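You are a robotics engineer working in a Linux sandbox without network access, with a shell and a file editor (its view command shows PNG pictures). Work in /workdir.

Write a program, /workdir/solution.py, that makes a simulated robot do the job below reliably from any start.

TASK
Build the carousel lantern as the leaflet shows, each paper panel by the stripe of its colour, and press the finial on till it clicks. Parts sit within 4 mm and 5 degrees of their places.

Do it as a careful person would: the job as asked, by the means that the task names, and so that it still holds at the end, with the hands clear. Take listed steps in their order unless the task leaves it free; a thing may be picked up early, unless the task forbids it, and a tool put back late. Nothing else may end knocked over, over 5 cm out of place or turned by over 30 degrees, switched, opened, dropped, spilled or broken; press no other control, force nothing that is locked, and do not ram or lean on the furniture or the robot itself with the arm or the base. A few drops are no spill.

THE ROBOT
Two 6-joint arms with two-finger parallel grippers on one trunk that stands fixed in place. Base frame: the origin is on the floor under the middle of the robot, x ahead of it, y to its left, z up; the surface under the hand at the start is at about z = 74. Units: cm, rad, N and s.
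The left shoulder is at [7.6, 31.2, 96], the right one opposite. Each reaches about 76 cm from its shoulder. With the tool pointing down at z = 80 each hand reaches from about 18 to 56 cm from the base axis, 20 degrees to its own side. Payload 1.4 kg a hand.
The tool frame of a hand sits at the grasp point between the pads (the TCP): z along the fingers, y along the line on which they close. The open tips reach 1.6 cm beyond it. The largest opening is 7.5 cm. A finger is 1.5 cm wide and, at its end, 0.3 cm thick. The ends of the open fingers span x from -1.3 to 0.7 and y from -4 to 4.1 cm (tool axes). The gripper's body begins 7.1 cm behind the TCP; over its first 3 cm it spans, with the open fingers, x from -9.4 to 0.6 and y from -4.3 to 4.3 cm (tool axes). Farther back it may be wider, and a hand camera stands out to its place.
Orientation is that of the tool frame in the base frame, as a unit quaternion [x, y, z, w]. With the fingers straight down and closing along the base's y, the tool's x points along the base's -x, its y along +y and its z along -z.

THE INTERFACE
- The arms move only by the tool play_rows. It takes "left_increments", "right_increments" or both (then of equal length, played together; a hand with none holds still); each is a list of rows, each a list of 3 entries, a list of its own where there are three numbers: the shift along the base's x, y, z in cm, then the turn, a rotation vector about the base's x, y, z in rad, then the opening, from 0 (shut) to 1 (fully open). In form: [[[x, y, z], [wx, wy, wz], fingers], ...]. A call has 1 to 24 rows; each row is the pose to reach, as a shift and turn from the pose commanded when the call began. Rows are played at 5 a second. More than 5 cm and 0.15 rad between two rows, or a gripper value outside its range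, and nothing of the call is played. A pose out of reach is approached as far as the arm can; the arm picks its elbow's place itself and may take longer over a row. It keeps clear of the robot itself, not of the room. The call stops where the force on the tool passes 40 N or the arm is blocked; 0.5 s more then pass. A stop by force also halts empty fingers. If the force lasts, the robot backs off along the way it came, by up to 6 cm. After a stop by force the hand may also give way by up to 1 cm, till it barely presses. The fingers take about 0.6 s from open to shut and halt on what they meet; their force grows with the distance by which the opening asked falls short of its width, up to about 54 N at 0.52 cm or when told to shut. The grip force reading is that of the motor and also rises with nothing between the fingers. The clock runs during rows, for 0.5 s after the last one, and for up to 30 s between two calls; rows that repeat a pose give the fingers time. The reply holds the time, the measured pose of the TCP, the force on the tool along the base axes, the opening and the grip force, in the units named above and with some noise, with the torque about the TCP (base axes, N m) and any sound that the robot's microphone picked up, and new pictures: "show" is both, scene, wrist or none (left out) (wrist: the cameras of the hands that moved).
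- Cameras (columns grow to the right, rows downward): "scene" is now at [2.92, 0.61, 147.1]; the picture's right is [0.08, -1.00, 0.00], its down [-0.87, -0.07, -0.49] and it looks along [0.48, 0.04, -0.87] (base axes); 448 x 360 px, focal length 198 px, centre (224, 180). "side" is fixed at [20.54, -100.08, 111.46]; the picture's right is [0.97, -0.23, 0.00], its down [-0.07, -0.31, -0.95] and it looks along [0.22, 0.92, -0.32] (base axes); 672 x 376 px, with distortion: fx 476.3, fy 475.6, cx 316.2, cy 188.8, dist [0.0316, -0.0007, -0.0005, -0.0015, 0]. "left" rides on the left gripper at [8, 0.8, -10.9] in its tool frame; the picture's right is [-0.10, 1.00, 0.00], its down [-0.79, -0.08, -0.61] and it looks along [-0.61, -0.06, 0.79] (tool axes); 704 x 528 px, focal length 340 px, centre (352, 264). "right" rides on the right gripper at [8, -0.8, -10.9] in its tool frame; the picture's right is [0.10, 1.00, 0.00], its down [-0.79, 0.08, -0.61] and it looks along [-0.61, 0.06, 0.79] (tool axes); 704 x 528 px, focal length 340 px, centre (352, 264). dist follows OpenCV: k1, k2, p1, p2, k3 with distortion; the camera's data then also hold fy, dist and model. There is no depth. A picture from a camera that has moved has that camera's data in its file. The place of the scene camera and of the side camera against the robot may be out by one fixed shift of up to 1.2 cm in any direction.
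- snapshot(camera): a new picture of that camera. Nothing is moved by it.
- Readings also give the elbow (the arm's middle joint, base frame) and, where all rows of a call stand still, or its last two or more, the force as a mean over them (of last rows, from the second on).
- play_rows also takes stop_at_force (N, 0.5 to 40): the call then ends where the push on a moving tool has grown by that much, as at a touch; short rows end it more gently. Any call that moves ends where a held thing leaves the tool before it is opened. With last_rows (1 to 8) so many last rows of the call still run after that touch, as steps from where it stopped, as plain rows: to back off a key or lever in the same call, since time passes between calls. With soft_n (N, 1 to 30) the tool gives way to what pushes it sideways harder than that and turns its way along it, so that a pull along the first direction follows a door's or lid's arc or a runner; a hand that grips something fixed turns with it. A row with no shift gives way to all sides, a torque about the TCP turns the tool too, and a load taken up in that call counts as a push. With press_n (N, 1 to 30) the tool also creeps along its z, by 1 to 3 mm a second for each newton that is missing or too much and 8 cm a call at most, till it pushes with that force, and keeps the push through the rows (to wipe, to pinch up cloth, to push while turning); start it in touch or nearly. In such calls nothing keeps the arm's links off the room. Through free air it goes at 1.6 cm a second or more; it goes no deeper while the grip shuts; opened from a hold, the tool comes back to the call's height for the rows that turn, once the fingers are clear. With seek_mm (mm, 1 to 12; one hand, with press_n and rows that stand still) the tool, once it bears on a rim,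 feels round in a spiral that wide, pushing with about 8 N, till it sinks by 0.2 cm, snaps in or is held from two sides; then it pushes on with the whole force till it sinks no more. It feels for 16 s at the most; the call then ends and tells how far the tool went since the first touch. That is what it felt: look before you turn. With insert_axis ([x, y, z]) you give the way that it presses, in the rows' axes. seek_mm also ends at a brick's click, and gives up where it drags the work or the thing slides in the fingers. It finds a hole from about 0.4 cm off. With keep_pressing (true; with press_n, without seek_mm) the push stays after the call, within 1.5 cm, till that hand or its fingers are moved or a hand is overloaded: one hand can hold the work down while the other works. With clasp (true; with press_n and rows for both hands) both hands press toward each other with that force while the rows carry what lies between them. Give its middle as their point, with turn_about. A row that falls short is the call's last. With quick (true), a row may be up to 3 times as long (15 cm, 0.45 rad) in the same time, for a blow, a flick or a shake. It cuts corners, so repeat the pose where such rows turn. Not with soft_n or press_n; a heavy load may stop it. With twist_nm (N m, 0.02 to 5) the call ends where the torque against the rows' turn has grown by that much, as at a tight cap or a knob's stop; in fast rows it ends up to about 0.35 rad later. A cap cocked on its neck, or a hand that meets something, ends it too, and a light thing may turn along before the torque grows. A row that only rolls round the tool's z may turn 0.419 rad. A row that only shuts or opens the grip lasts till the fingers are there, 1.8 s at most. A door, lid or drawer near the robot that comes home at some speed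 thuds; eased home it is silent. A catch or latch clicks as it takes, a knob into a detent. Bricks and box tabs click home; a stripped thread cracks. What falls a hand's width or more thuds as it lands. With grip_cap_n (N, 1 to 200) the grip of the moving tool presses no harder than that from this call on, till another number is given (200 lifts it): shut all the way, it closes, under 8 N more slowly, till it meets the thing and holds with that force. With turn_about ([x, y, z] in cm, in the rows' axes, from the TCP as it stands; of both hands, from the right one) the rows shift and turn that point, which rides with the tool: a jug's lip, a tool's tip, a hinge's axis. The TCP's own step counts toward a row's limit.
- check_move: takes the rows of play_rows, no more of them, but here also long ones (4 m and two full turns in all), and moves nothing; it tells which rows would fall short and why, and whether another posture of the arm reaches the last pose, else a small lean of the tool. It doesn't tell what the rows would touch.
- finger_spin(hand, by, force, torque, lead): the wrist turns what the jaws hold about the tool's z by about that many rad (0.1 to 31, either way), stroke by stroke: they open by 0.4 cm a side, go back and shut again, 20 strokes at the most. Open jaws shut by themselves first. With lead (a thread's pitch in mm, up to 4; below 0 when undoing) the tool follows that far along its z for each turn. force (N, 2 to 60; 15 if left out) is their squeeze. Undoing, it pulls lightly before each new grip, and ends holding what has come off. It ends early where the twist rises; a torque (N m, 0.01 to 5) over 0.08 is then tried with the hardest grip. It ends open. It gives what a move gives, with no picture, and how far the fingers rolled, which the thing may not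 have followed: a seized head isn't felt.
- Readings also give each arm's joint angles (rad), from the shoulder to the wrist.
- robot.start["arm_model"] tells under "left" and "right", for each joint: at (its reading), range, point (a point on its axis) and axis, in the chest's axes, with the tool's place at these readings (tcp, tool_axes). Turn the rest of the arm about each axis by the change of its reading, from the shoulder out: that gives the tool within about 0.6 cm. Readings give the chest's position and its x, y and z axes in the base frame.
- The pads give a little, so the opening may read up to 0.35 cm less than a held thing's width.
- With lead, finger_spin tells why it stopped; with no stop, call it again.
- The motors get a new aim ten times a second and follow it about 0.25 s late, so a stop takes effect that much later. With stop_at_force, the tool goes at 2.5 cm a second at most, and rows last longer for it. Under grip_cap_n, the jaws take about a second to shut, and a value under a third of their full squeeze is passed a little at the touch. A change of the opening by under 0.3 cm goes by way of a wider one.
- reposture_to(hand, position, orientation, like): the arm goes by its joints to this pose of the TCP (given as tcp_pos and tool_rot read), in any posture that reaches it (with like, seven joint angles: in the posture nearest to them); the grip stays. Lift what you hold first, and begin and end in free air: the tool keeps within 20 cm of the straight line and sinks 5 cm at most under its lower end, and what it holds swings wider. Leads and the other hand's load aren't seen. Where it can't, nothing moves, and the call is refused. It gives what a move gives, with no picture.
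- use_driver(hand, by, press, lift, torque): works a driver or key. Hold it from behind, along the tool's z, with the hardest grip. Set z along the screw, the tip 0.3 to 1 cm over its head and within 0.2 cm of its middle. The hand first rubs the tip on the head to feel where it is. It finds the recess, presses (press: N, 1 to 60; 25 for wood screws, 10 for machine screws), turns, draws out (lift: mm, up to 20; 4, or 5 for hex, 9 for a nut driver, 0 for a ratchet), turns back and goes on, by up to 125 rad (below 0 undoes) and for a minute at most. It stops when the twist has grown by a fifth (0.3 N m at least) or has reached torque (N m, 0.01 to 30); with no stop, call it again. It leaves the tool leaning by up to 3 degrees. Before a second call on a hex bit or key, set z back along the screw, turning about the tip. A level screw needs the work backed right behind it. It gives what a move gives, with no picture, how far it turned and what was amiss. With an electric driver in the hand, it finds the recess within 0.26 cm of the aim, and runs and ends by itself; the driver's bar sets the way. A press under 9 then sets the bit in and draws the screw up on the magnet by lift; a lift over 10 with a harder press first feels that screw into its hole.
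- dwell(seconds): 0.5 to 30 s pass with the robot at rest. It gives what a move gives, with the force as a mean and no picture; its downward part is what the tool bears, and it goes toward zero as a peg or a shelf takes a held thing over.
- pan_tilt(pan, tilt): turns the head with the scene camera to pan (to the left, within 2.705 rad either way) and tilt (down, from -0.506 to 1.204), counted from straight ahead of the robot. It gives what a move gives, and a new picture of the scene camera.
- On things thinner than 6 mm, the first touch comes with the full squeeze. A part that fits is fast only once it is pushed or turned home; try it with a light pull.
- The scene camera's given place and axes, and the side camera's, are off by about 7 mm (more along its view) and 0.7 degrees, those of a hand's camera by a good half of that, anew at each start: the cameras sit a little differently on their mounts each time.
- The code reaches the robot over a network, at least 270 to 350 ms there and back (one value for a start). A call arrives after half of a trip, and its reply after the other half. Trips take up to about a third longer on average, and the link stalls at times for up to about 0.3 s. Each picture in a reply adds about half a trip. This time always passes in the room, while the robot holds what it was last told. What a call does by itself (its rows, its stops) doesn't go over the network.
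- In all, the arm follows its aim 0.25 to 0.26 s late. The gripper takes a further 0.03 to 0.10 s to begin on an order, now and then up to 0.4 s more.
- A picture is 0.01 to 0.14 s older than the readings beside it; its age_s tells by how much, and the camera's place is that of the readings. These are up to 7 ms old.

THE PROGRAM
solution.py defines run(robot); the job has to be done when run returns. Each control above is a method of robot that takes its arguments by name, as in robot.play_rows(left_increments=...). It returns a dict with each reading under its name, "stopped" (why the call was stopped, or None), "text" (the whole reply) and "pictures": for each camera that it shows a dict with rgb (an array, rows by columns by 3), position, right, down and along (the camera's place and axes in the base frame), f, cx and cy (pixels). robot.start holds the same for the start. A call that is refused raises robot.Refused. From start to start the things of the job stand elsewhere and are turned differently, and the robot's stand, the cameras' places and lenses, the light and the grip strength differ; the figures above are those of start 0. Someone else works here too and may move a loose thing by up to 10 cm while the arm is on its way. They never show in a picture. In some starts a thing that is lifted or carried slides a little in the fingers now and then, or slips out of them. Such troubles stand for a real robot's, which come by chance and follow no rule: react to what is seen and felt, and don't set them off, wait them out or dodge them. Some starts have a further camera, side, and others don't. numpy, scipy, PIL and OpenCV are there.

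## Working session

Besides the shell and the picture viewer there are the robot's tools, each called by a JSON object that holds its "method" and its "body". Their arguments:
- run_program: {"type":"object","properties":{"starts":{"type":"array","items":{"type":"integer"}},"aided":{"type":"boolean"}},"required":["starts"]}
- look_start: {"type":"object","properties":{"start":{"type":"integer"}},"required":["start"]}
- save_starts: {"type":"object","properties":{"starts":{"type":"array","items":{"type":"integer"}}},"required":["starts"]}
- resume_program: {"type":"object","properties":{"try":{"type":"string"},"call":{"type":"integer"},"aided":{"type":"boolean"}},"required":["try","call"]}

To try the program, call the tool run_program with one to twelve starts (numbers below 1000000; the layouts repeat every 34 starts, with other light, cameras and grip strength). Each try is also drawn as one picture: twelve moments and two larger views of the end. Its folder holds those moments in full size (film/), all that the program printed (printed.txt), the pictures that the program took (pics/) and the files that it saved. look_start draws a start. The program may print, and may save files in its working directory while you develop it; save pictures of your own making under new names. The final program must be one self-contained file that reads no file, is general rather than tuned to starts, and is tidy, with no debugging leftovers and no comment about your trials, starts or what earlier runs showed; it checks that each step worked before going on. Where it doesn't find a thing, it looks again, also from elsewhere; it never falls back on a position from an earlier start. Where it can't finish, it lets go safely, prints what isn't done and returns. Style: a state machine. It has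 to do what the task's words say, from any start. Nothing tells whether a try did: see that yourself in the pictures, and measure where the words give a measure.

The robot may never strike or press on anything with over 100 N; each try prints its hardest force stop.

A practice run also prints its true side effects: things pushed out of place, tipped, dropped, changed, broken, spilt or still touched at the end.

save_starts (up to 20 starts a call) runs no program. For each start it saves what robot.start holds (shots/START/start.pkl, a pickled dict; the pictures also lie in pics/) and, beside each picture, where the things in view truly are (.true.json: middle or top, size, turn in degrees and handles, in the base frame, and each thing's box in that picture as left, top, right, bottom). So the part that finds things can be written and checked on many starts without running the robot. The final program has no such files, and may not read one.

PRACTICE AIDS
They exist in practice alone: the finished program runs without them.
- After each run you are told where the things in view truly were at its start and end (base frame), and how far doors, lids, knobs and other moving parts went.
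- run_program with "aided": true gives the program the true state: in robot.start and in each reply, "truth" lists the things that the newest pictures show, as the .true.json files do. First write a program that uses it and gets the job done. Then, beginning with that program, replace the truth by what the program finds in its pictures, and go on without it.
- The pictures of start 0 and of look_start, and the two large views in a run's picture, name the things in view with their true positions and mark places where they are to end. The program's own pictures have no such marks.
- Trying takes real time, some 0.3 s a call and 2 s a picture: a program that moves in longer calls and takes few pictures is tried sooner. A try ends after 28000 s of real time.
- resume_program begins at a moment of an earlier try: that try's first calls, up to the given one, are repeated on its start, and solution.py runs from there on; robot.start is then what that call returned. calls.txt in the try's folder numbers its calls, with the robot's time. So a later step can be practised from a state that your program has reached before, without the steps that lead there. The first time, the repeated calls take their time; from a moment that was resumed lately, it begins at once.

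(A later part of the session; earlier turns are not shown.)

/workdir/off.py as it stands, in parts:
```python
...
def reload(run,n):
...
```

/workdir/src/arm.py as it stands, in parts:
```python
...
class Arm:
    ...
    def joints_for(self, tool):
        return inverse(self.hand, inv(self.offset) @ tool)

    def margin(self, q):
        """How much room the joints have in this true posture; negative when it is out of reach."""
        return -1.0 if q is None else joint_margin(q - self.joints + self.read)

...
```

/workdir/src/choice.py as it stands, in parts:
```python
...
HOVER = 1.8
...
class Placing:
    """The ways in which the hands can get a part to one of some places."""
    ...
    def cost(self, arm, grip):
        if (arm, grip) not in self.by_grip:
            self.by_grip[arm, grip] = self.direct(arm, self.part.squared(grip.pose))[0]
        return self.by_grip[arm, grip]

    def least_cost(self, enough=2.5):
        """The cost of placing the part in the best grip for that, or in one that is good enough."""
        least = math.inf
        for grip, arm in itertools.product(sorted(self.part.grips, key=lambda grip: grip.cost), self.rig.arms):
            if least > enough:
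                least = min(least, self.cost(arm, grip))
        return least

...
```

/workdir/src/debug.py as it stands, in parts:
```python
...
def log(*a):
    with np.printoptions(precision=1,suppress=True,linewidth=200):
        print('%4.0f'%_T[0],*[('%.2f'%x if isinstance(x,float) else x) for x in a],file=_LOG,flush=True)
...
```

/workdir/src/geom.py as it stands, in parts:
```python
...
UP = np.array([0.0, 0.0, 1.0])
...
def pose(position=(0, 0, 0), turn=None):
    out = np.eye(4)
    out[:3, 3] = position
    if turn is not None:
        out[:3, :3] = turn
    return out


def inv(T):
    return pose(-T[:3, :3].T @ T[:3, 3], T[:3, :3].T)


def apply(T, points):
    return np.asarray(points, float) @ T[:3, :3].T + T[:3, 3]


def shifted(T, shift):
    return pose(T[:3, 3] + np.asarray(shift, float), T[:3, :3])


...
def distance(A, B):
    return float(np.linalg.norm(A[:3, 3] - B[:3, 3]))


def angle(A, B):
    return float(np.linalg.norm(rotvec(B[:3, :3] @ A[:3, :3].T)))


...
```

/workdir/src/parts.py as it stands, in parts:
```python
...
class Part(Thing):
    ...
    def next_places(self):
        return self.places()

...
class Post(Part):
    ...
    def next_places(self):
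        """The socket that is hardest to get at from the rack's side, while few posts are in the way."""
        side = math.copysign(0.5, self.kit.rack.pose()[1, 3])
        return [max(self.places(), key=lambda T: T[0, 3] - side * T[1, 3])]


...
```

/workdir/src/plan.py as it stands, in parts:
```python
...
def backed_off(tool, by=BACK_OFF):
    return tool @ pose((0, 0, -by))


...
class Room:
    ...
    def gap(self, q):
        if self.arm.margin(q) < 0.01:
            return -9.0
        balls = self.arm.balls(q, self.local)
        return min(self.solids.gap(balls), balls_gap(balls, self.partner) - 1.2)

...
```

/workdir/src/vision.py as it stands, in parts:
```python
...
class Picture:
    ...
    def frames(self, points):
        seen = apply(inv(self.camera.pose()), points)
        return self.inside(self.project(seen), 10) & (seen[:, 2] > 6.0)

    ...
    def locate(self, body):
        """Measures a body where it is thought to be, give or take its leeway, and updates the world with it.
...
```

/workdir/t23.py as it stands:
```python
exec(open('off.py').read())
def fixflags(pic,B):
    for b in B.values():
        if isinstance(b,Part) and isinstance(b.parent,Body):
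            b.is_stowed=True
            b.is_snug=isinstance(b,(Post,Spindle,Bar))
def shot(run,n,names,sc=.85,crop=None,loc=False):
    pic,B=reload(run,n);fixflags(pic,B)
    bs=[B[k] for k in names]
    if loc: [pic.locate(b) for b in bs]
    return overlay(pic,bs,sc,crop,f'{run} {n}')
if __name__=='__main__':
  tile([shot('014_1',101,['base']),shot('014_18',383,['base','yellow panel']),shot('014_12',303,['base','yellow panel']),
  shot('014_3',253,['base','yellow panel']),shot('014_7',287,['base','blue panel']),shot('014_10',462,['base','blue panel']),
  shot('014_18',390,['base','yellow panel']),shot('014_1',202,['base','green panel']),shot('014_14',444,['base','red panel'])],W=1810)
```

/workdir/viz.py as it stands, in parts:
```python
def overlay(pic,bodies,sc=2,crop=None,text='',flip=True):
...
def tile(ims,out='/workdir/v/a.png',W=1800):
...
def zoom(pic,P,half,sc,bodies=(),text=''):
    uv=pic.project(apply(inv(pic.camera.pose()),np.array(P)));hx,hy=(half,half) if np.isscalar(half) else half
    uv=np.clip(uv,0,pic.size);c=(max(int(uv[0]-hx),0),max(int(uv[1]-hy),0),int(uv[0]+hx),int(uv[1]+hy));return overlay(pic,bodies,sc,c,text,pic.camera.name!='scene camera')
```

View /workdir/v/a.png

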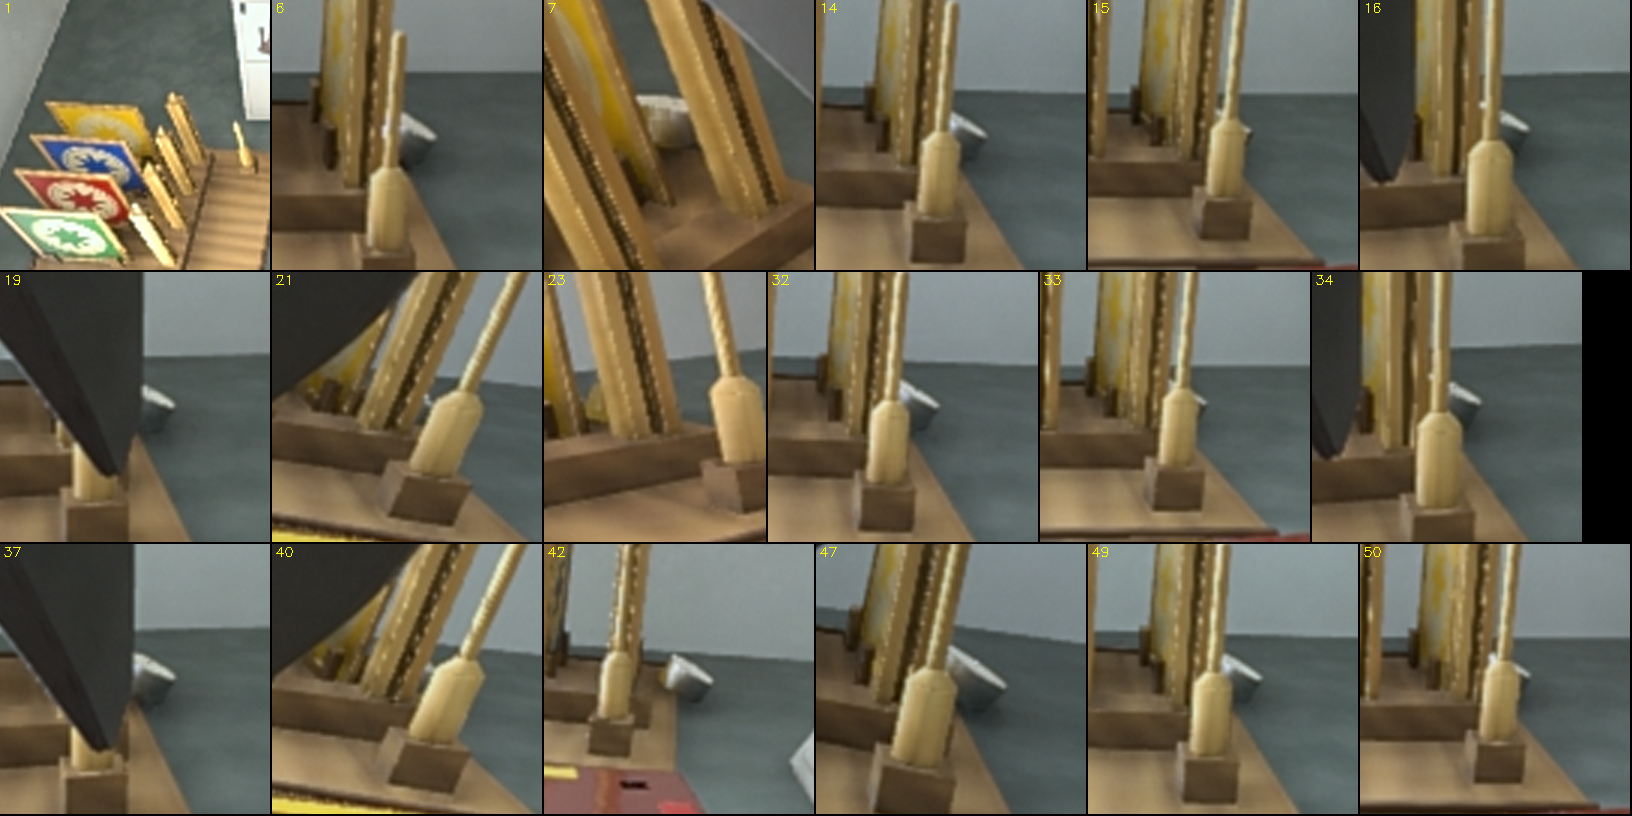

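```bash
cd /workdir; for s in 10 14 18 4 5; do echo == $s; grep -E "FIT (stir|lean) post|SEAT post . mm|TROUBLE|CHECK post . \[|held|lined" runs/014_start$s/log.txt | awk '/lined/{l=$0; sub(/.*lined/,"",l); next} /FIT/{print $0, " L", l; next} {print}' | awk '/post/{f=1} f' | head -22 | cut -c1-160; done
```

```text
== 10
 569 TROUBLE Trouble('the fingers do not get round the post 1')
 585 held mm[0.1 -0.1 0.1] deg[0.4 -0.0 0.3]
 620 held mm[5.0 -0.3 0.8] deg[0.1 4.0 -0.2]
 673 >> FIT stir post 1 mm[0.7 -1.3 -1.9] deg[0.2 0.5 -0.4] [0.1 1.8]  L  [ 0.  -0.4  2.9] [-0.9 -0.8  0.2]
 700 >> FIT lean post 1 mm[-0.6 5.1 -0.8] deg[3.6 2.9 -0.4] [0.5 1.9]  L  [ 0.3  0.5 -0.3] [-0.7 -0.1 -0.3]
 723 >> FIT stir post 1 mm[-2.4 1.5 3.5] deg[0.2 -0.2 -0.5] [0.3 2.4]  L  [ 0.4 -0.4 -0.3] [-0.3  0.1  0.4]
 744 >> FIT lean post 1 mm[-0.8 3.9 -0.8] deg[3.4 3.0 -0.4] [0.4 1.9]  L  [-0.1  0.1 -1.6] [-0.3  0.1 -0.1]
 761 >> FIT stir post 1 mm[-1.5 3.9 -0.7] deg[0.9 0.3 -0.1] [0.4 1.9]  L  [ 0.1 -0.6  0.9] [-0.7 -0.3 -0.1]
 782 >> FIT lean post 1 mm[-0.4 2.1 -1.2] deg[3.5 2.9 -0.3] [0.2 1.9]  L  [ 0.2 -0.5 -1.4] [-0.4 -0.2  0.2]
 782 TROUBLE Trouble('the post 1 does not go into its place')
 813 >> FIT stir post 1 mm[0.2 -1.7 -2.3] deg[-0.1 -0.6 -0.4] [0.2 1.8]  L  [-0.1 -0.   0.7] [-0.6  0.2  0.3]
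 829 >> FIT lean post 1 mm[-1.1 4.2 -0.9] deg[3.5 3.2 0.1] [0.4 1.9]  L  [ 0.2  0.4 -0.6] [ 0.3 -0.   0.8]
 840 >> FIT stir post 1 mm[-0.5 -3.7 -6.4] deg[-0.7 -0.8 -0.2] [0.4 1.4]  L  [ 0.2  0.3 -0.4] [-0.2  0.1 -0. ]
 857 >> FIT lean post 1 mm[-1.2 1.2 -2.1] deg[3.2 2.7 0.2] [0.2 1.8]  L  [0.2 0.  0.8] [-0.5  0.1 -0.2]
 876 >> FIT stir post 1 mm[0.2 -1.2 -2.0] deg[-0.5 -0.1 -0.4] [0.1 1.8]  L  [0.1 0.8 0.6] [ 0.2 -0.1  0.1]
 896 >> FIT lean post 1 mm[-0.8 2.0 -1.9] deg[3.3 2.9 -0.2] [0.2 1.8]  L  [-0.2 -0.7 -0.1] [-0.5  0.2  0.6]
 896 TROUBLE Trouble('the post 1 does not go into its place')
 919 >> FIT stir post 1 mm[-2.4 4.2 -1.5] deg[0.4 0.2 -0.3] [0.5 1.9]  L  [0.6 0.  0.6] [-0.1  0.   0.2]
 938 >> FIT lean post 1 mm[-1.8 2.8 -1.5] deg[3.3 2.8 0.1] [0.3 1.9]  L  [-0.5 -0.9 -1.4] [-0.2  0.3  0.1]
 964 >> FIT stir post 1 mm[1.2 3.9 -0.8] deg[-0.2 -0.4 -0.7] [0.4 1.9]  L  [0.5 0.9 3. ] [ 0.3 -0.1 -0.1]
 986 >> FIT lean post 1 mm[-0.6 -1.0 -5.9] deg[2.9 2.4 0.2] [0.1 1.4]  L  [ 0.  -0.7 -0.6] [-0.9 -0.  -0.1]
 990 >> SEAT post 1 mm[-0.9 -2.0 -0.1] deg[-0.1 0.1 0.2] 0.22 -0.01 [-7.3 11.6  2.5]
== 14
1131 >> FIT stir post 1 mm[0.8 0.9 -1.8] deg[-0.3 -0.6 -0.3] [0.1 1.8]  L  [-0.1 -0.2 -1.3] [-0.3  0.1  0.1]
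1156 >> FIT lean post 1 mm[2.1 12.1 4.6] deg[6.5 1.8 -0.5] [1.2 2.5]  L  [0.3 0.2 1.4] [ 2.  -1.  -0.2]
1190 >> FIT stir post 1 mm[0.6 1.3 -1.1] deg[1.0 -1.0 0.1] [0.1 1.9]  L  [-0.2 -0.   2.9] [-1.   0.8 -0.1]
1215 >> FIT lean post 1 mm[-1.3 6.8 5.5] deg[3.6 3.5 0.1] [0.7 2.6]  L  [-1.4 -1.2 -3.4] [0.1 0.6 0.2]
1244 >> FIT stir post 1 mm[-1.0 0.1 1.0] deg[0.6 -0.1 0.1] [0.1 2.1]  L  [-1.3 -0.4  1.7] [-0.5  0.2  0.5]
1263 >> FIT lean post 1 mm[3.2 10.6 1.9] deg[3.6 2.7 -1.4] [1.1 2.2]  L  [-0.4 -0.4 -0.9] [-0.1  0.   0.1]
1263 TROUBLE Trouble('the post 1 does not go into its place')
1282 >> FIT stir post 1 mm[1.0 1.1 -1.7] deg[-0.1 -0.8 -0.3] [0.1 1.8]  L  [0.1 0.7 0.1] [-0.   0.2  0.2]
1303 >> FIT lean post 1 mm[3.5 10.7 1.8] deg[3.8 2.7 -1.2] [1.1 2.2]  L  [-0.5  0.  -0.2] [-0.3 -0.  -0.2]
1328 >> FIT stir post 1 mm[-0.8 -2.5 -1.3] deg[0.1 -0.4 -0.0] [0.3 1.9]  L  [ 0.4  1.2 -0. ] [-0.1  0.   0.3]
1349 >> FIT lean post 1 mm[-2.3 4.4 2.4] deg[3.6 3.2 0.1] [0.5 2.2]  L  [-0.3  0.1  0.2] [ 0.8 -0.3 -0.2]
1370 >> FIT stir post 1 mm[0.6 -0.1 -2.3] deg[-0.3 -0.5 -0.2] [0.1 1.8]  L  [0.2 1.4 1.9] [0.5 0.1 0.6]
1394 >> FIT lean post 1 mm[-1.9 4.3 2.1] deg[3.4 3.0 0.3] [0.5 2.2]  L  [ 0.1 -1.   0.8] [ 0.2 -0.5 -0.2]
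1394 TROUBLE Trouble('the post 1 does not go into its place')
1416 >> FIT stir post 1 mm[0.2 0.1 0.5] deg[0.2 -0.2 0.3] [0. 2.]  L  [-0.1 -0.1  0.6] [-0.3 -0.2 -0.1]
1444 >> FIT lean post 1 mm[2.9 14.3 3.1] deg[7.3 1.6 -0.8] [1.5 2.3]  L  [3.9 8.9 2.4] [ 4.6 -2.  -0.8]
1464 >> FIT stir post 1 mm[-0.2 1.1 -1.0] deg[-0.2 -0.7 -0.3] [0.1 1.9]  L  [0.4 1.4 1.7] [0.3 0.4 0.6]
1490 >> FIT lean post 1 mm[-1.4 3.6 2.9] deg[3.4 3.4 0.2] [0.4 2.3]  L  [-3.1 -6.  -1.3] [-2.   1.6  0.3]
1510 >> FIT stir post 1 mm[-1.1 -1.4 -2.8] deg[-0.6 0.0 0.5] [0.2 1.7]  L  [0.8 1.5 1.5] [ 0.4 -0.5 -0.5]
1513 >> SEAT post 1 mm[-0.0 0.3 -0.4] deg[0.1 0.2 0.2] 0.04 -0.04 [-1.1 -0.5  3.7]
1519 >> CHECK post 1 [True, True] mm[-0.0 0.3 -0.1] deg[0.1 0.1 0.4]
1544 held mm[3.3 -0.4 1.4] deg[-0.3 2.8 0.4]
== 18
 567 >> FIT stir post 1 mm[1.0 0.8 -2.5] deg[0.3 -1.6 -0.3] [0.1 1.7]  L  [-0.  -0.1 -0.4] [-0.   0.5  0.3]
 585 >> FIT lean post 1 mm[-1.1 0.6 -2.2] deg[-2.7 2.8 0.0] [0.1 1.8]  L  [ 0.4 -0.1  0.8] [0.3 0.2 0.2]
 598 >> FIT stir post 1 mm[-4.0 0.5 -0.6] deg[-0.6 0.6 0.6] [0.4 1.9]  L  [0.2 0.5 0.3] [ 0.6 -0.5 -0.6]
 611 >> FIT lean post 1 mm[-0.4 0.2 -2.6] deg[-3.0 2.6 0.0] [0.  1.7]  L  [ 0.2 -0.2  0.2] [ 0.1 -0.5 -0.5]
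 630 >> FIT stir post 1 mm[-0.5 -0.9 -2.5] deg[-0.7 -0.3 -0.2] [0.1 1.8]  L  [ 0.2  0.2 -0.2] [ 0.8 -0.5  0.1]
 650 >> FIT lean post 1 mm[-2.3 0.6 -0.5] deg[-3.0 2.9 -0.1] [0.2 2. ]  L  [-0.1 -0.2  0.2] [0.4 0.4 0.6]
 650 TROUBLE Trouble('the post 1 does not go into its place')
 670 >> FIT stir post 1 mm[0.3 0.1 -3.6] deg[-0.1 -1.2 -0.3] [0.  1.6]  L  [0.1 0.3 1.3] [0.2 0.4 0.3]
 674 >> SEAT post 1 mm[-0.4 0.3 0.2] deg[-0.2 -0.1 0.0] 0.04 0.02 [ 0.8 -0.4  4.6]
 680 >> CHECK post 1 [True, True] mm[-0.7 0.3 0.3] deg[-0.0 0.1 -0.2]
 715 held mm[-2.6 0.2 -0.4] deg[-0.2 -0.0 -0.1]
 743 >> FIT stir post 2 mm[-0.1 -0.8 -3.2] deg[-0.7 0.3 0.8] [0.1 1.7]  L  [0.5 0.5 1.8] [ 0.3 -0.8 -0.6]
 746 >> SEAT post 2 mm[0.2 0.1 0.7] deg[0.2 0.3 0.0] 0.02 0.07 [-1.2 -1.3  2.2]
 752 >> CHECK post 2 [True, True] mm[0.1 0.1 0.6] deg[-0.1 0.1 0.1]
 771 held mm[-1.9 0.1 0.9] deg[0.5 -0.3 0.3]
 804 >> FIT stir post 3 mm[1.0 0.2 -2.8] deg[0.5 -0.6 0.7] [0.1 1.7]  L  [ 0.2  0.3 -1.8] [ 0.2 -0.4 -0.6]
 808 >> SEAT post 3 mm[-0.1 -0.2 0.3] deg[0.1 -0.2 0.2] 0.02 0.03 [ 2.9 -8.8  3.2]
 814 >> CHECK post 3 [True, True] mm[-0.1 -0.4 0.3] deg[0.0 -0.0 0.2]
 834 held mm[-1.7 -0.1 -1.7] deg[-0.4 1.7 0.4]
 858 >> FIT stir post 4 mm[1.2 -0.5 -2.3] deg[-0.0 0.1 -0.4] [0.1 1.8]  L  [0.1 0.6 1.1] [0.5 0.3 0.4]
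 874 >> FIT lean post 4 mm[1.8 -3.0 -0.5] deg[-3.1 -3.1 -0.2] [0.4 1.9]  L  [-0.3 -0.6  1.3] [-0.6  0.1 -0.2]
 894 >> FIT stir post 4 mm[0.8 0.1 -3.5] deg[0.4 0.5 -0.6] [0.1 1.7]  L  [-2.1  0.4  0.1] [0.3 0.9 0.3]
== 4
 492 >> FIT stir post 1 mm[1.7 -0.3 -1.2] deg[-0.1 -0.8 0.1] [0.2 1.9]  L  [-0.5  0.7 -0.8] [ 0.1 -0.2 -0.1]
 524 >> FIT lean post 1 mm[1.1 -1.1 -1.1] deg[0.3 -0.5 -0.3] [0.2 1.9]  L  [-2.1  0.   4.2] [-0.   0.5 -0.4]
 546 >> FIT stir post 1 mm[2.9 2.9 -0.7] deg[0.1 -0.8 0.4] [0.4 1.9]  L  [ 0.6  1.5 -0.5] [ 0.6 -1.2  0.2]
 561 >> FIT lean post 1 mm[1.1 0.4 -1.1] deg[-0.5 -0.7 0.4] [0.1 1.9]  L  [ 0.6  0.3 -1. ] [ 0.7 -0.3 -0.4]
 575 >> FIT stir post 1 mm[0.1 -0.4 -3.5] deg[-0.5 -0.2 -0.0] [0.  1.6]  L  [-0.2  0.   0.3] [ 0.2 -0.2  0.1]
 579 >> SEAT post 1 mm[-0.3 0.1 0.2] deg[0.2 -0.1 0.0] 0.03 0.02 [10.4 -4.2  3.3]
 586 >> CHECK post 1 [True, True] mm[0.2 0.2 0.2] deg[-0.0 -0.0 -0.0]
 603 held mm[0.5 -0.2 0.9] deg[-0.7 0.3 0.4]
 638 >> FIT stir post 2 mm[0.4 -0.4 -3.0] deg[-0.6 0.5 0.2] [0.1 1.7]  L  [-0.   0.6  0.8] [-0.2 -0.2  0. ]
 642 >> SEAT post 2 mm[-0.2 0.2 -0.2] deg[-0.2 0.1 0.0] 0.03 -0.02 [ 8.4 -4.2  1.6]
 648 >> CHECK post 2 [True, True] mm[-0.1 0.4 -0.1] deg[0.0 0.1 -0.2]
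 672 held mm[2.5 -0.1 -0.3] deg[0.1 -0.2 0.2]
 712 >> FIT stir post 3 mm[0.6 -0.1 -4.2] deg[1.0 -1.2 1.0] [0.1 1.6]  L  [-0.2 -0.  -1.1] [-0.3  0.2 -1. ]
 715 >> SEAT post 3 mm[0.0 -0.4 -0.1] deg[-0.1 -0.2 0.1] 0.04 -0.01 [ 4.2 -7.3  0.1]
 722 >> CHECK post 3 [True, True] mm[0.1 -0.3 -0.3] deg[0.2 -0.0 0.1]
 742 held mm[-1.9 -0.3 -0.9] deg[-0.7 1.6 0.4]
 770 >> FIT stir post 4 mm[0.4 0.5 -5.4] deg[1.4 0.1 0.2] [0.1 1.5]  L  [0.5 1.3 0.7] [-0.1  0.8 -0.9]
 774 >> SEAT post 4 mm[0.3 0.0 1.0] deg[0.7 -0.4 -0.4] 0.05 0.10 [-0.5 -1.3  5.6]
 780 >> CHECK post 4 [True, True] mm[0.2 -0.1 -0.1] deg[0.1 -0.0 -0.7]
 798 held mm[1.7 0.1 -0.6] deg[0.5 0.8 0.3]
 905 held mm[1.1 0.5 0.7] deg[-1.3 -0.7 -1.0]
 939 held mm[-2.4 0.2 0.1] deg[0.2 0.4 -0.1]
== 5
 500 >> FIT stir post 1 mm[1.0 0.4 -2.5] deg[-0.4 -1.2 -0.0] [0.1 1.7]  L  [-0.4  0.1  0.4] [ 0.6  0.2 -0. ]
 514 >> FIT lean post 1 mm[-1.0 0.9 -1.8] deg[-3.1 2.9 -0.1] [0.1 1.8]  L  [ 0.8 -0.7  1.6] [-0.7 -0.3 -0.2]
 528 >> FIT stir post 1 mm[0.8 -0.6 -2.9] deg[0.2 -0.6 0.3] [0.1 1.7]  L  [-0.5  0.4 -0.8] [ 0.1 -0.4 -0.4]
 531 >> SEAT post 1 mm[0.4 -0.3 0.1] deg[-0.2 -0.1 -0.1] 0.05 0.01 [ 1.1 -2.3  2.7]
 537 >> CHECK post 1 [True, True] mm[0.1 -0.2 0.2] deg[0.1 -0.0 -0.3]
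 570 held mm[0.5 -0.1 0.6] deg[-0.7 -0.2 0.6]
 608 >> FIT stir post 2 mm[0.2 -0.0 -2.0] deg[-0.7 0.7 -0.8] [0.  1.8]  L  [1.3 1.7 0.8] [ 0.5 -1.3  0. ]
 625 >> FIT lean post 2 mm[-0.8 -0.5 -2.5] deg[3.0 3.0 -0.3] [0.1 1.7]  L  [0.2 0.3 1.8] [ 0.2  0.1 -0.3]
 635 >> FIT stir post 2 mm[-0.2 -0.4 -1.8] deg[-0.1 -0.2 0.4] [0.  1.8]  L  [ 0.3  0.5 -0.5] [-0.3 -0.2 -0.2]
 659 >> FIT lean post 2 mm[-4.0 0.8 -0.8] deg[3.0 3.6 0.1] [0.4 1.9]  L  [0.2 1.2 0.3] [ 0.  -0.4  0.3]
 673 >> FIT stir post 2 mm[0.0 1.5 -0.0] deg[-0.1 -0.1 0.3] [0.1 2. ]  L  [-0.5 -0.5  0. ] [-0.2 -0.1 -0.2]
 688 >> FIT lean post 2 mm[-0.1 0.6 -3.8] deg[2.7 2.8 -0.1] [0.1 1.6]  L  [-0.6 -0.  -1. ] [ 0.4 -0.4  0.3]
 692 >> SEAT post 2 mm[0.2 -0.1 0.2] deg[0.2 0.1 0.1] 0.01 0.02 [-5.8 -6.4  1.1]
 697 >> CHECK post 2 [True, True] mm[-0.0 -0.4 3.1] deg[-0.3 0.2 0.1]
 719 held mm[-0.5 0.1 0.7] deg[-0.4 -2.0 0.1]
 765 >> FIT stir post 3 mm[0.7 -0.2 -3.8] deg[2.0 -0.8 -0.6] [0.1 1.6]  L  [-0.3 -1.5 -0.4] [-1.5 -0.1 -0. ]
 768 >> SEAT post 3 mm[0.4 -0.6 0.2] deg[-0.2 -0.2 0.1] 0.08 0.02 [ 5.3 -6.9  1.8]
 775 >> CHECK post 3 [True, True] mm[0.5 -0.3 0.0] deg[0.2 -0.0 0.1]
 796 held mm[0.2 -0.1 -0.9] deg[-0.4 1.9 0.4]
 822 >> FIT stir post 4 mm[-0.0 0.3 -6.7] deg[0.6 0.7 0.2] [0.  1.3]  L  [ 0.8 -0.8  0.6] [-0.2  0.3  0.3]
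 825 >> SEAT post 4 mm[0.3 0.0 1.3] deg[0.3 0.1 -0.2] 0.03 0.13 [-0.4 -1.8  7.3]
 831 >> CHECK post 4 [True, True] mm[0.2 -0.3 -0.0] deg[-0.0 -0.2 -0.6]
```

```bash
cd /workdir; export OMP_NUM_THREADS=1 OPENBLAS_NUM_THREADS=1; grep -B14 " 840 >> FIT" runs/014_start10/log.txt | grep -v nudge | cut -c1-150;  grep -B22 "1263 >> FIT" runs/014_start14/log.txt | cut -c1-170; grep -E "PIC|post 1" runs/014_start12/log.txt | grep -A14 "PIC 113" | cut -c1-150
```

```text
 829     see post 1 0.84 chi 13 len 211 mm[-0.6 1.0 1.2] deg[0.3 0.4 0.2]
 829 >> FIT lean post 1 mm[-1.1 4.2 -0.9] deg[3.5 3.2 0.1] [0.4 1.9]
 832 == FIT post 1 cpu 103.95
 834   PIC 213 left call 475
 834     see post 1 0.83 chi 11 len 569 mm[-0.0 0.0 0.0] deg[0.0 0.0 0.0]
 834   PIC 214 right call 476
 834     see base 0.64 chi 0 len 829 mm[-0.0 -0.0 0.0] deg[0.0 0.0 -0.0]
 834     see post 1 0.96 chi 0 len 225 mm[-0.7 -0.9 -0.1] deg[-0.0 0.0 0.1]
 834   lined [ 0.2  0.3 -0.4] [-0.2  0.1 -0. ]
 840   PIC 215 left call 478
 840     see post 1 0.86 chi 8 len 582 mm[-0.1 -0.0 -0.0] deg[-0.0 0.0 0.0]
 840   PIC 216 right call 479
 840     see base 0.65 chi 1 len 829 mm[0.0 -0.1 0.0] deg[0.0 0.0 -0.0]
 840     see post 1 0.95 chi 1 len 206 mm[-0.1 -1.3 -2.1] deg[-0.3 -0.2 -0.1]
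 840 >> FIT stir post 1 mm[-0.5 -3.7 -6.4] deg[-0.7 -0.8 -0.2] [0.4 1.4]
1254     nudge [  0.    0.    0.    0.  -10.6  -3.6] [  0.6  -0.2   0.8  -1.1 -13.6  -5.9] [11.2 33.4 22.  15.6  9.6  9.2]
1254   PIC 225 left call 553
1254     see base 0.68 chi 0 len 115 mm[0.4 -1.0 -0.7] deg[-0.2 -0.1 -0.0]
1254     see post 1 0.86 chi 6 len 648 mm[-0.0 0.0 0.0] deg[-0.0 0.1 -0.0]
1254   PIC 226 right call 554
1254     see base 0.73 chi 2 len 1481 mm[-0.1 0.1 -0.0] deg[0.0 0.0 -0.0]
1254     see post 1 0.91 chi 6 len 528 mm[1.0 0.5 -0.0] deg[-0.0 -0.1 -0.1]
1254   lined [-1.1 -1.7 -2.1] [-0.6  0.3  0.3]
1257     nudge [ 0.   7.2  0.  -4.3 11.  -4.8] [ 0.9  5.2  2.6 -6.7 11.7 -6.5] [11.2 33.4 22.  21.  16.7  7.2]
1257   PIC 227 left call 556
1257     see base 0.78 chi 83 len 95 mm[1.9 -2.4 -0.4] deg[-0.1 -0.0 0.0]
1257     see post 1 0.87 chi 12 len 739 mm[-0.1 0.0 -0.0] deg[0.0 0.1 0.0]
1257   PIC 228 right call 557
1257     see base 0.72 chi 62 len 1482 mm[-1.7 2.0 0.0] deg[0.0 -0.0 -0.0]
1257     see post 1 0.90 chi 11 len 522 mm[1.0 -0.2 -0.6] deg[-0.1 -0.1 -0.1]
1257   lined [-0.4 -0.4 -0.9] [-0.1  0.   0.1]
1263   PIC 229 left call 559
1263     see base 1.00 chi 19 len 125 mm[-1.3 -7.0 -0.7] deg[-0.6 0.2 1.3]
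1263     see post 1 0.83 chi 6 len 642 mm[-0.0 0.0 -0.0] deg[-0.0 0.0 -0.0]
1263   PIC 230 right call 560
1263     see base 0.70 chi 1 len 1405 mm[-0.0 0.1 -0.0] deg[0.0 -0.0 -0.0]
1263     see post 1 0.73 chi 5 len 495 mm[0.2 0.3 2.5] deg[-0.0 0.1 -0.0]
1263 >> FIT lean post 1 mm[3.2 10.6 1.9] deg[3.6 2.7 -1.4] [1.1 2.2]
 421   PIC 113 right call 239
 421     see post 1 0.51 chi 4 len 232 mm[0.1 0.8 -0.2] deg[0.4 -0.1 -0.1]
 421   PIC 114 left call 240
 421     see post 1 0.80 chi 407 len 743 mm[0.8 0.3 -2.9] deg[3.7 -0.9 -2.9]
 421 == FIT post 1 cpu 62.15
 425   PIC 115 right call 242
 425     see post 1 0.66 chi 60 len 221 mm[-1.2 -2.7 0.9] deg[-1.0 -0.1 0.6]
 425   PIC 116 left call 243
 425     see post 1 0.67 chi 64 len 800 mm[-0.9 2.6 -1.8] deg[1.0 0.3 -0.1]
 429   PIC 117 right call 246
 429     see post 1 0.76 chi 337 len 227 mm[0.0 -5.5 0.9] deg[-2.0 0.2 0.1]
 429   PIC 118 left call 247
 429     see post 1 0.64 chi 352 len 798 mm[0.3 5.7 -0.7] deg[2.0 -0.1 -0.0]
 432   PIC 119 right call 249
 432     see post 1 0.64 chi 79 len 230 mm[0.1 -2.9 0.9] deg[-0.7 -0.1 0.0]
```

```bash
cd /workdir; export OMP_NUM_THREADS=1 OPENBLAS_NUM_THREADS=1; cat > t24.py <<'E'
exec(open('t23.py').read().split("if __name__")[0])
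tile([shot('014_10',215,['base','post 1']),shot('014_10',216,['base','post 1']),shot('014_14',229,['base','post 1']),shot('014_14',230,['base','post 1']),shot('014_12',117,['base','post 1']),shot('014_12',118,['base','post 1'])],W=1810)
E
python t24.py
```

```text
(no output)
```

View /workdir/v/a.png

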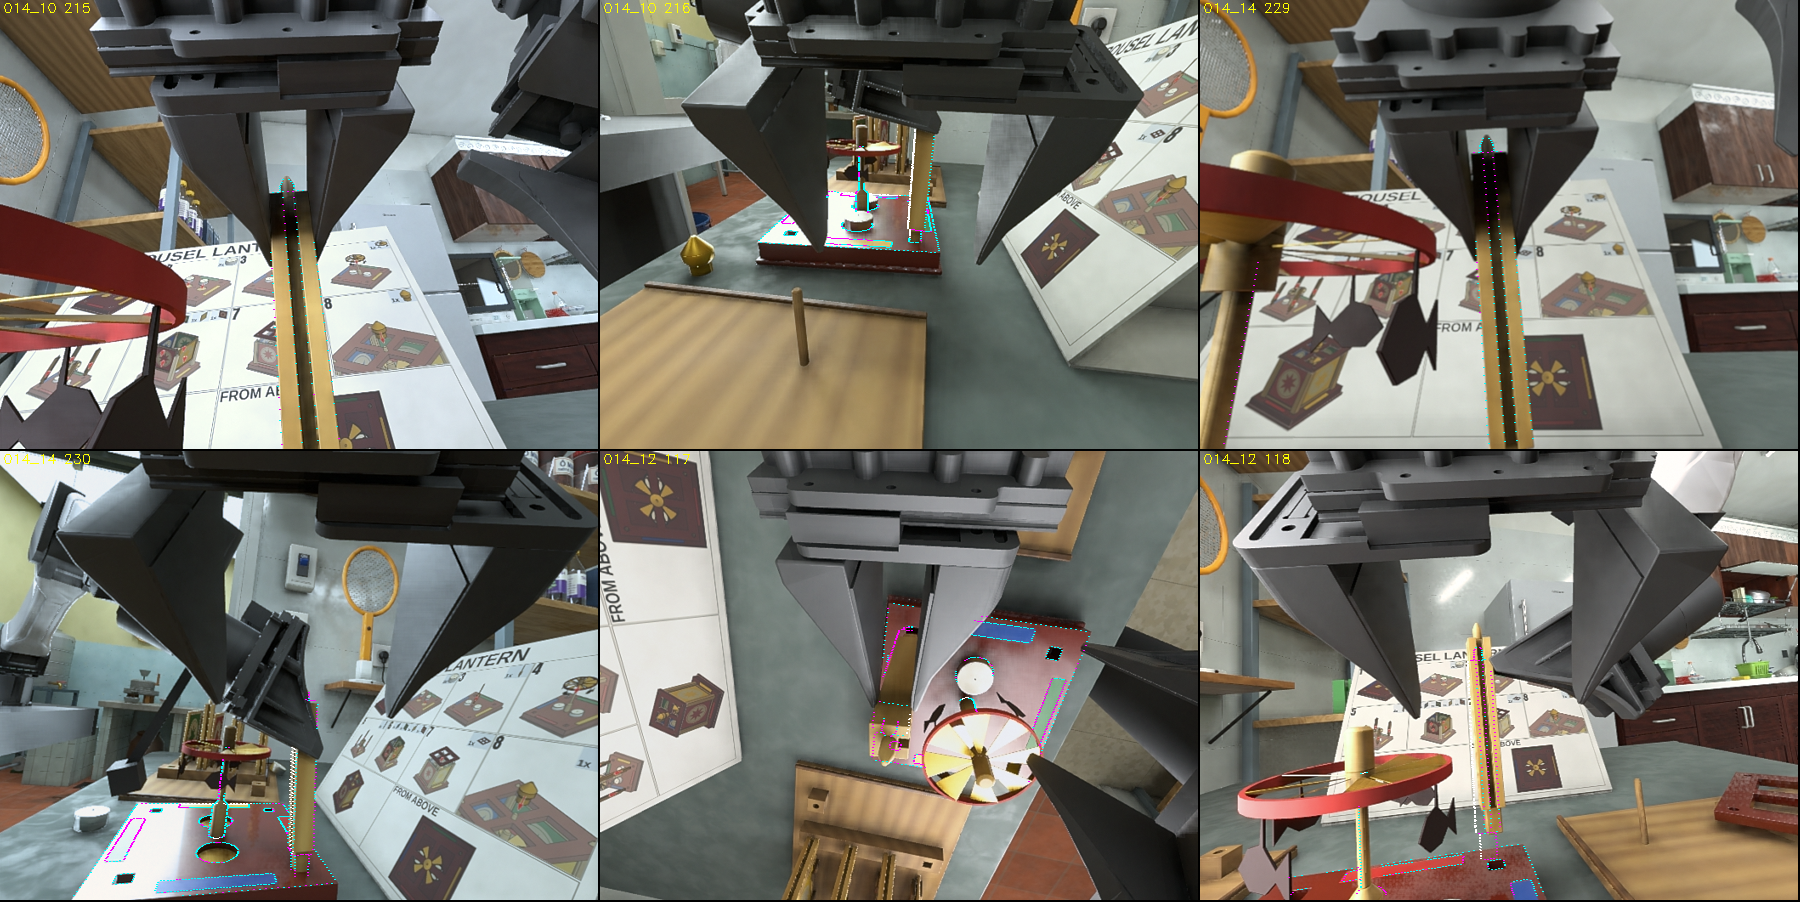

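```bash
cd /workdir; export OMP_NUM_THREADS=1 OPENBLAS_NUM_THREADS=1; cat > t24.py <<'E'
exec(open('t23.py').read().split("if __name__")[0])
ims=[]
for run,n,name in (('014_7',286,'blue panel'),('014_14',445,'red panel'),('014_1',203,'green panel')):
    pic,B=reload(run,n);fixflags(pic,B);b=B[name];pic.locate(b)
    ims.append(overlay(pic,[b],1.6,'auto',f'{run} {n}'))
    for y in (-6,6):
        P=apply(b.pose(),(0,y,1.0)) if pic.frames(apply(b.pose(),[(0,y,1.0)]))[0] else apply(b.pose(),(0,y,12.0))
        ims.append(zoom(pic,P,32,7,[b],f'{y}'))
tile(ims,W=1500)
E
python t24.py
```

```text
(no output)
```

View /workdir/v/a.png

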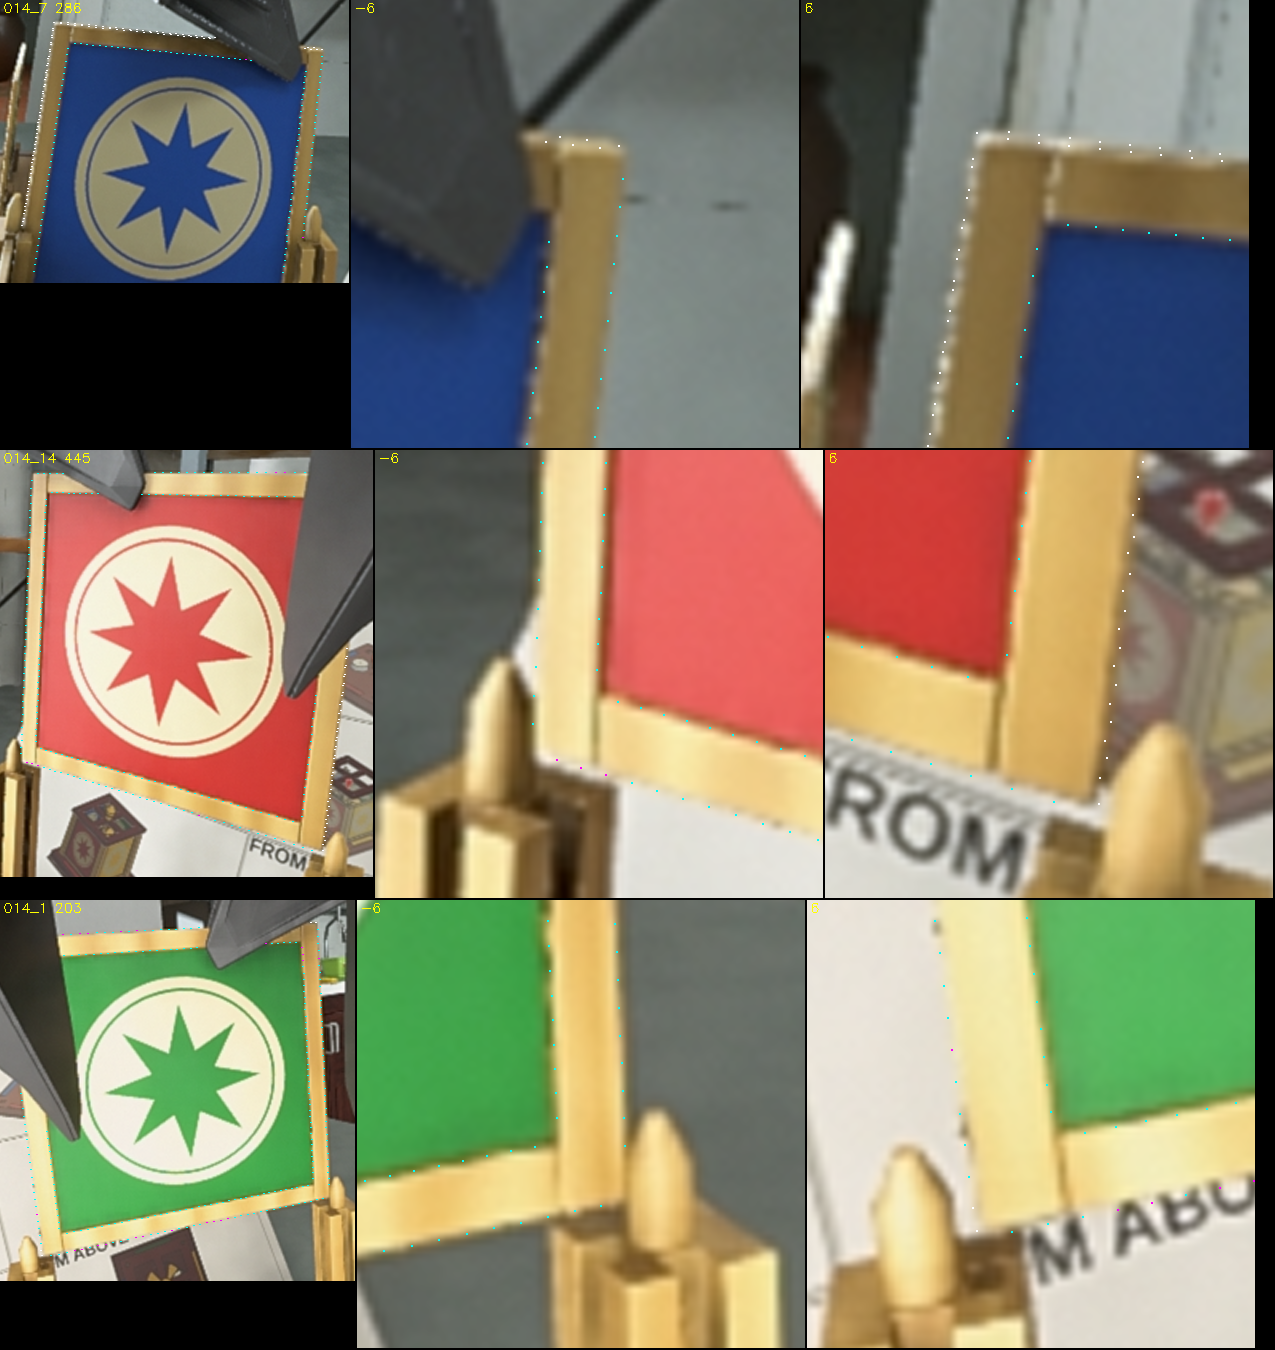

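```bash
cd /workdir; export OMP_NUM_THREADS=1 OPENBLAS_NUM_THREADS=1; cp -r src old/src4; for s in 1 7 10 5 23 18; do awk -v s=$s '/PIC/{p=$3} / way inf/{print s,p,$0}' runs/014_start$s/log.txt; done
cat >> off.py <<'E'
def fixflags(pic,B):
    kit=pic.kit
    for b in B.values():
        if isinstance(b,Part):
            b.is_stowed=b.is_snug=False
            if b.parent is kit.rack and isinstance(b,(Post,Spindle,Bar,Panel)) or b.parent is kit.base:
                b.is_stowed=True;b.is_snug=isinstance(b,(Post,Spindle,Bar));b.is_placed=b.parent is kit.base
def shot(run,n,names,sc=.85,crop=None,loc=False):
    pic,B=reload(run,n);fixflags(pic,B)
    bs=[B[k] for k in names]
    if loc: [pic.locate(b) for b in bs]
    return overlay(pic,bs,sc,crop,f'{run} {n}')
E
cat > t25.py <<'E'
exec(open('off.py').read())
import re
for s in (1,7,10,5):
  p=0
  for l in open(f'runs/014_start{s}/log.txt'):
    if ' PIC ' in l: p=int(l.split()[2])
    if ' way inf' in l:
        pic,B=reload(f'014_{s}',p);fixflags(pic,B);arm=[a for a in pic.world.arms if a.held][0];part=arm.held;pic.locate(part)
        hold=inv(part.local);P=Placing(part,part.next_places())
        g=min(((distance(t@g.pose,hold)+3*angle(t@g.pose,hold),k,g) for k,g in enumerate(part.grips) for t in part.turns),key=lambda o:o[0])[2]
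        print(s,p,l.strip(),part.name,arm.hand,'grip at',g.pose[:3,3],'z',g.pose[:3,2],'cost',[round(P.cost(a,g),2) for a in pic.world.arms],'least',P.least_cost())
        for goal in (pl@t for pl in P.places for t in part.turns):
            tool=goal@hold;qs=[arm.joints_for(T) for T in (tool,backed_off(tool,2.5),shifted(tool,(part.entry+HOVER)*UP))]
            if min(map(arm.margin,qs))>-.1: print('    margin',np.array([arm.margin(q) for q in qs]),'gap',np.array([P.rooms[arm].gap(q) for q in qs]))
E
python t25.py | grep -v "see " | head -90
```

```text
1 89  355 way inf 12.81 5
1 254  934 way inf inf 1
7 136  501 way inf inf 1
7 142  556 way inf 9.36 5
10 15  137 way inf inf 1
10 144  585 way inf 12.75 5
10 354 1291 way inf 15.78 5
10 359 1320 way inf 20.03 5
10 364 1343 way inf 16.56 5
10 369 1362 way inf 21.20 5
10 374 1391 way inf 13.00 5
5 127  424 way inf 15.63 5
5 258  850 way inf 10.99 5
5 263  881 way inf 18.08 5
5 268  904 way inf 14.47 5
5 354 1190 way inf 17.44 5
5 359 1222 way inf 8.77 5
23 120  499 way inf 12.95 5
23 307 1104 way inf inf 1
18 109  496 way inf 13.96 5
18 349 1248 way inf inf 1
18 396 1430 way inf inf 1
1 89 355 way inf 12.81 5 post 1 left grip at [-0.    -0.193  4.23 ] z [ 0.     0.643 -0.766] cost [inf, inf] least 0.0
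1 254 934 way inf inf 1 blue panel left grip at [-0.     3.934 12.666] z [ 0.     0.707 -0.707] cost [0.78, inf] least 0.0
    margin [0.485 0.516 0.112] gap [0.48  2.842 3.195]
7 136 501 way inf inf 1 post 1 left grip at [-0.293  0.    11.562] z [ 0.978  0.    -0.208] cost [inf, inf] least 0.0
7 142 556 way inf 9.36 5 post 1 left grip at [-0.282  0.     4.103] z [ 0.94  -0.    -0.342] cost [inf, inf] least 0.0
10 15 137 way inf inf 1 tea light 1 right grip at [-0.311  0.     2.469] z [ 0.259  0.    -0.966] cost [inf, 0.91] least 0.9121496855718876
    margin [0.571 0.577 0.557] gap [-0.174  2.216  2.226]
    margin [0.562 0.566 0.548] gap [-0.174  2.216  2.226]
    margin [0.55  0.552 0.536] gap [-0.174  2.216  2.226]
    margin [0.536 0.535 0.522] gap [-0.174  2.216  2.226]
    margin [0.52  0.515 0.505] gap [-0.174  2.216  2.226]
    margin [0.502 0.493 0.487] gap [-0.174  2.216  2.226]
    margin [0.483 0.469 0.468] gap [-0.174  2.216  2.226]
    margin [0.463 0.445 0.448] gap [-0.174  2.216  2.226]
    margin [0.317 0.301 0.317] gap [-0.174  2.216  2.226]
    margin [0.138 0.123 0.138] gap [-0.174  2.216  2.226]
    margin [-0.039 -0.052 -0.039] gap [-9. -9. -9.]
    margin [0.071 0.056 0.072] gap [-0.174  2.216  2.226]
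    margin [0.253 0.236 0.253] gap [-0.174  2.216  2.226]
    margin [0.435 0.418 0.436] gap [-0.174  2.216  2.226]
    margin [0.505 0.493 0.49 ] gap [-0.174  2.216  2.226]
    margin [0.523 0.516 0.508] gap [-0.174  2.216  2.226]
    margin [0.539 0.536 0.524] gap [-0.174  2.216  2.226]
    margin [0.553 0.553 0.538] gap [-0.174  2.216  2.226]
    margin [0.564 0.567 0.549] gap [-0.174  2.216  2.226]
    margin [0.572 0.578 0.558] gap [-0.174  2.216  2.226]
    margin [0.578 0.585 0.564] gap [-0.174  2.216  2.226]
    margin [0.58  0.588 0.566] gap [-0.174  2.216  2.226]
    margin [0.58  0.588 0.566] gap [-0.174  2.216  2.226]
    margin [0.577 0.585 0.563] gap [-0.174  2.216  2.226]
    margin [0.479 0.489 0.464] gap [-0.174  2.216  2.226]
    margin [0.472 0.48  0.456] gap [-0.174  2.216  2.226]
    margin [0.461 0.467 0.445] gap [-0.174  2.216  2.226]
    margin [0.447 0.45  0.431] gap [-0.174  2.216  2.226]
    margin [0.43  0.429 0.414] gap [-0.174  2.216  2.226]
    margin [0.411 0.405 0.394] gap [-0.174  2.216  2.226]
    margin [0.389 0.378 0.372] gap [-0.174  2.216  2.226]
    margin [0.366 0.349 0.348] gap [-0.174  2.216  2.226]
    margin [0.341 0.318 0.322] gap [-0.174  2.216  2.226]
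    margin [0.285 0.269 0.284] gap [-0.174  2.216  2.226]
    margin [0.106 0.091 0.105] gap [-0.174  2.216  2.226]
    margin [-0.071 -0.083 -0.071] gap [-9. -9. -9.]
    margin [-0.073 -0.086 -0.072] gap [-9. -9. -9.]
    margin [0.107 0.092 0.107] gap [-0.174  2.216  2.226]
    margin [0.288 0.273 0.288] gap [-0.174  2.216  2.226]
    margin [0.378 0.361 0.361] gap [-0.174  2.216  2.226]
    margin [0.401 0.389 0.384] gap [-0.174  2.216  2.226]
    margin [0.422 0.415 0.405] gap [-0.174  2.216  2.226]
    margin [0.44  0.438 0.424] gap [-0.174  2.216  2.226]
    margin [0.455 0.457 0.44 ] gap [-0.174  2.216  2.226]
    margin [0.467 0.473 0.452] gap [-0.174  2.216  2.226]
    margin [0.476 0.484 0.461] gap [-0.174  2.216  2.226]
    margin [0.482 0.492 0.467] gap [-0.174  2.216  2.226]
    margin [0.484 0.495 0.47 ] gap [-0.174  2.216  2.226]
    margin [0.483 0.494 0.469] gap [-0.174  2.216  2.226]
10 144 585 way inf 12.75 5 post 1 right grip at [-0.193  0.     4.23 ] z [ 0.643 -0.    -0.766] cost [inf, inf] least 0.0
10 354 1291 way inf 15.78 5 green panel right grip at [-0.    -2.855 12.559] z [ 0.     0.819 -0.574] cost [inf, inf] least 4.194070854711747
10 359 1320 way inf 20.03 5 green panel left grip at [-0.    -2.925 12.438] z [ 0.     0.906 -0.423] cost [4.18, inf] least 4.176041127344409
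    margin [0.393 0.419 0.005] gap [ 0.131  0.14  -9.   ]
10 364 1343 way inf 16.56 5 green panel right grip at [-0.    -4.9   12.793] z [ 0.     0.5   -0.866] cost [inf, inf] least 4.186243966804807
10 369 1362 way inf 21.20 5 green panel left grip at [-0.    -2.925 12.438] z [ 0.     0.906 -0.423] cost [4.19, inf] least 4.19365749636098
    margin [0.39  0.417 0.011] gap [0.143 0.119 3.707]
10 374 1391 way inf 13.00 5 green panel right grip at [-0.    -4.9   12.793] z [ 0.     0.5   -0.866] cost [inf, inf] least 4.199001691694411
5 127 424 way inf 15.63 5 post 1 left grip at [-0.    -0.193  4.23 ] z [ 0.     0.643 -0.766] cost [inf, inf] least 0.0
5 258 850 way inf 10.99 5 green panel left grip at [-0.    -4.9   12.793] z [ 0.     0.5   -0.866] cost [inf, inf] least 2.162985643870135
5 263 881 way inf 18.08 5 green panel right grip at [-0.    -2.925 12.438] z [ 0.     0.906 -0.423] cost [inf, 2.16] least 2.1619795446082435
    margin [0.5   0.473 0.283] gap [-0.217 -0.231  4.83 ]
5 268 904 way inf 14.47 5 green panel left grip at [-0.    -4.9   12.793] z [ 0.     0.5   -0.866] cost [inf, inf] least 2.16325706274155
5 354 1190 way inf 17.44 5 yellow panel left grip at [ 0.     0.4   12.793] z [-0.    -0.5   -0.866] cost [inf, inf] least 0.2693310013620963
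5 359 1222 way inf 8.77 5 yellow panel right grip at [-0.    -5.066 12.666] z [ 0.     0.707 -0.707] cost [inf, inf] least 0.2791322376380988
    margin [0.829 0.833 0.595] gap [-0.206 -0.126  4.447]
```

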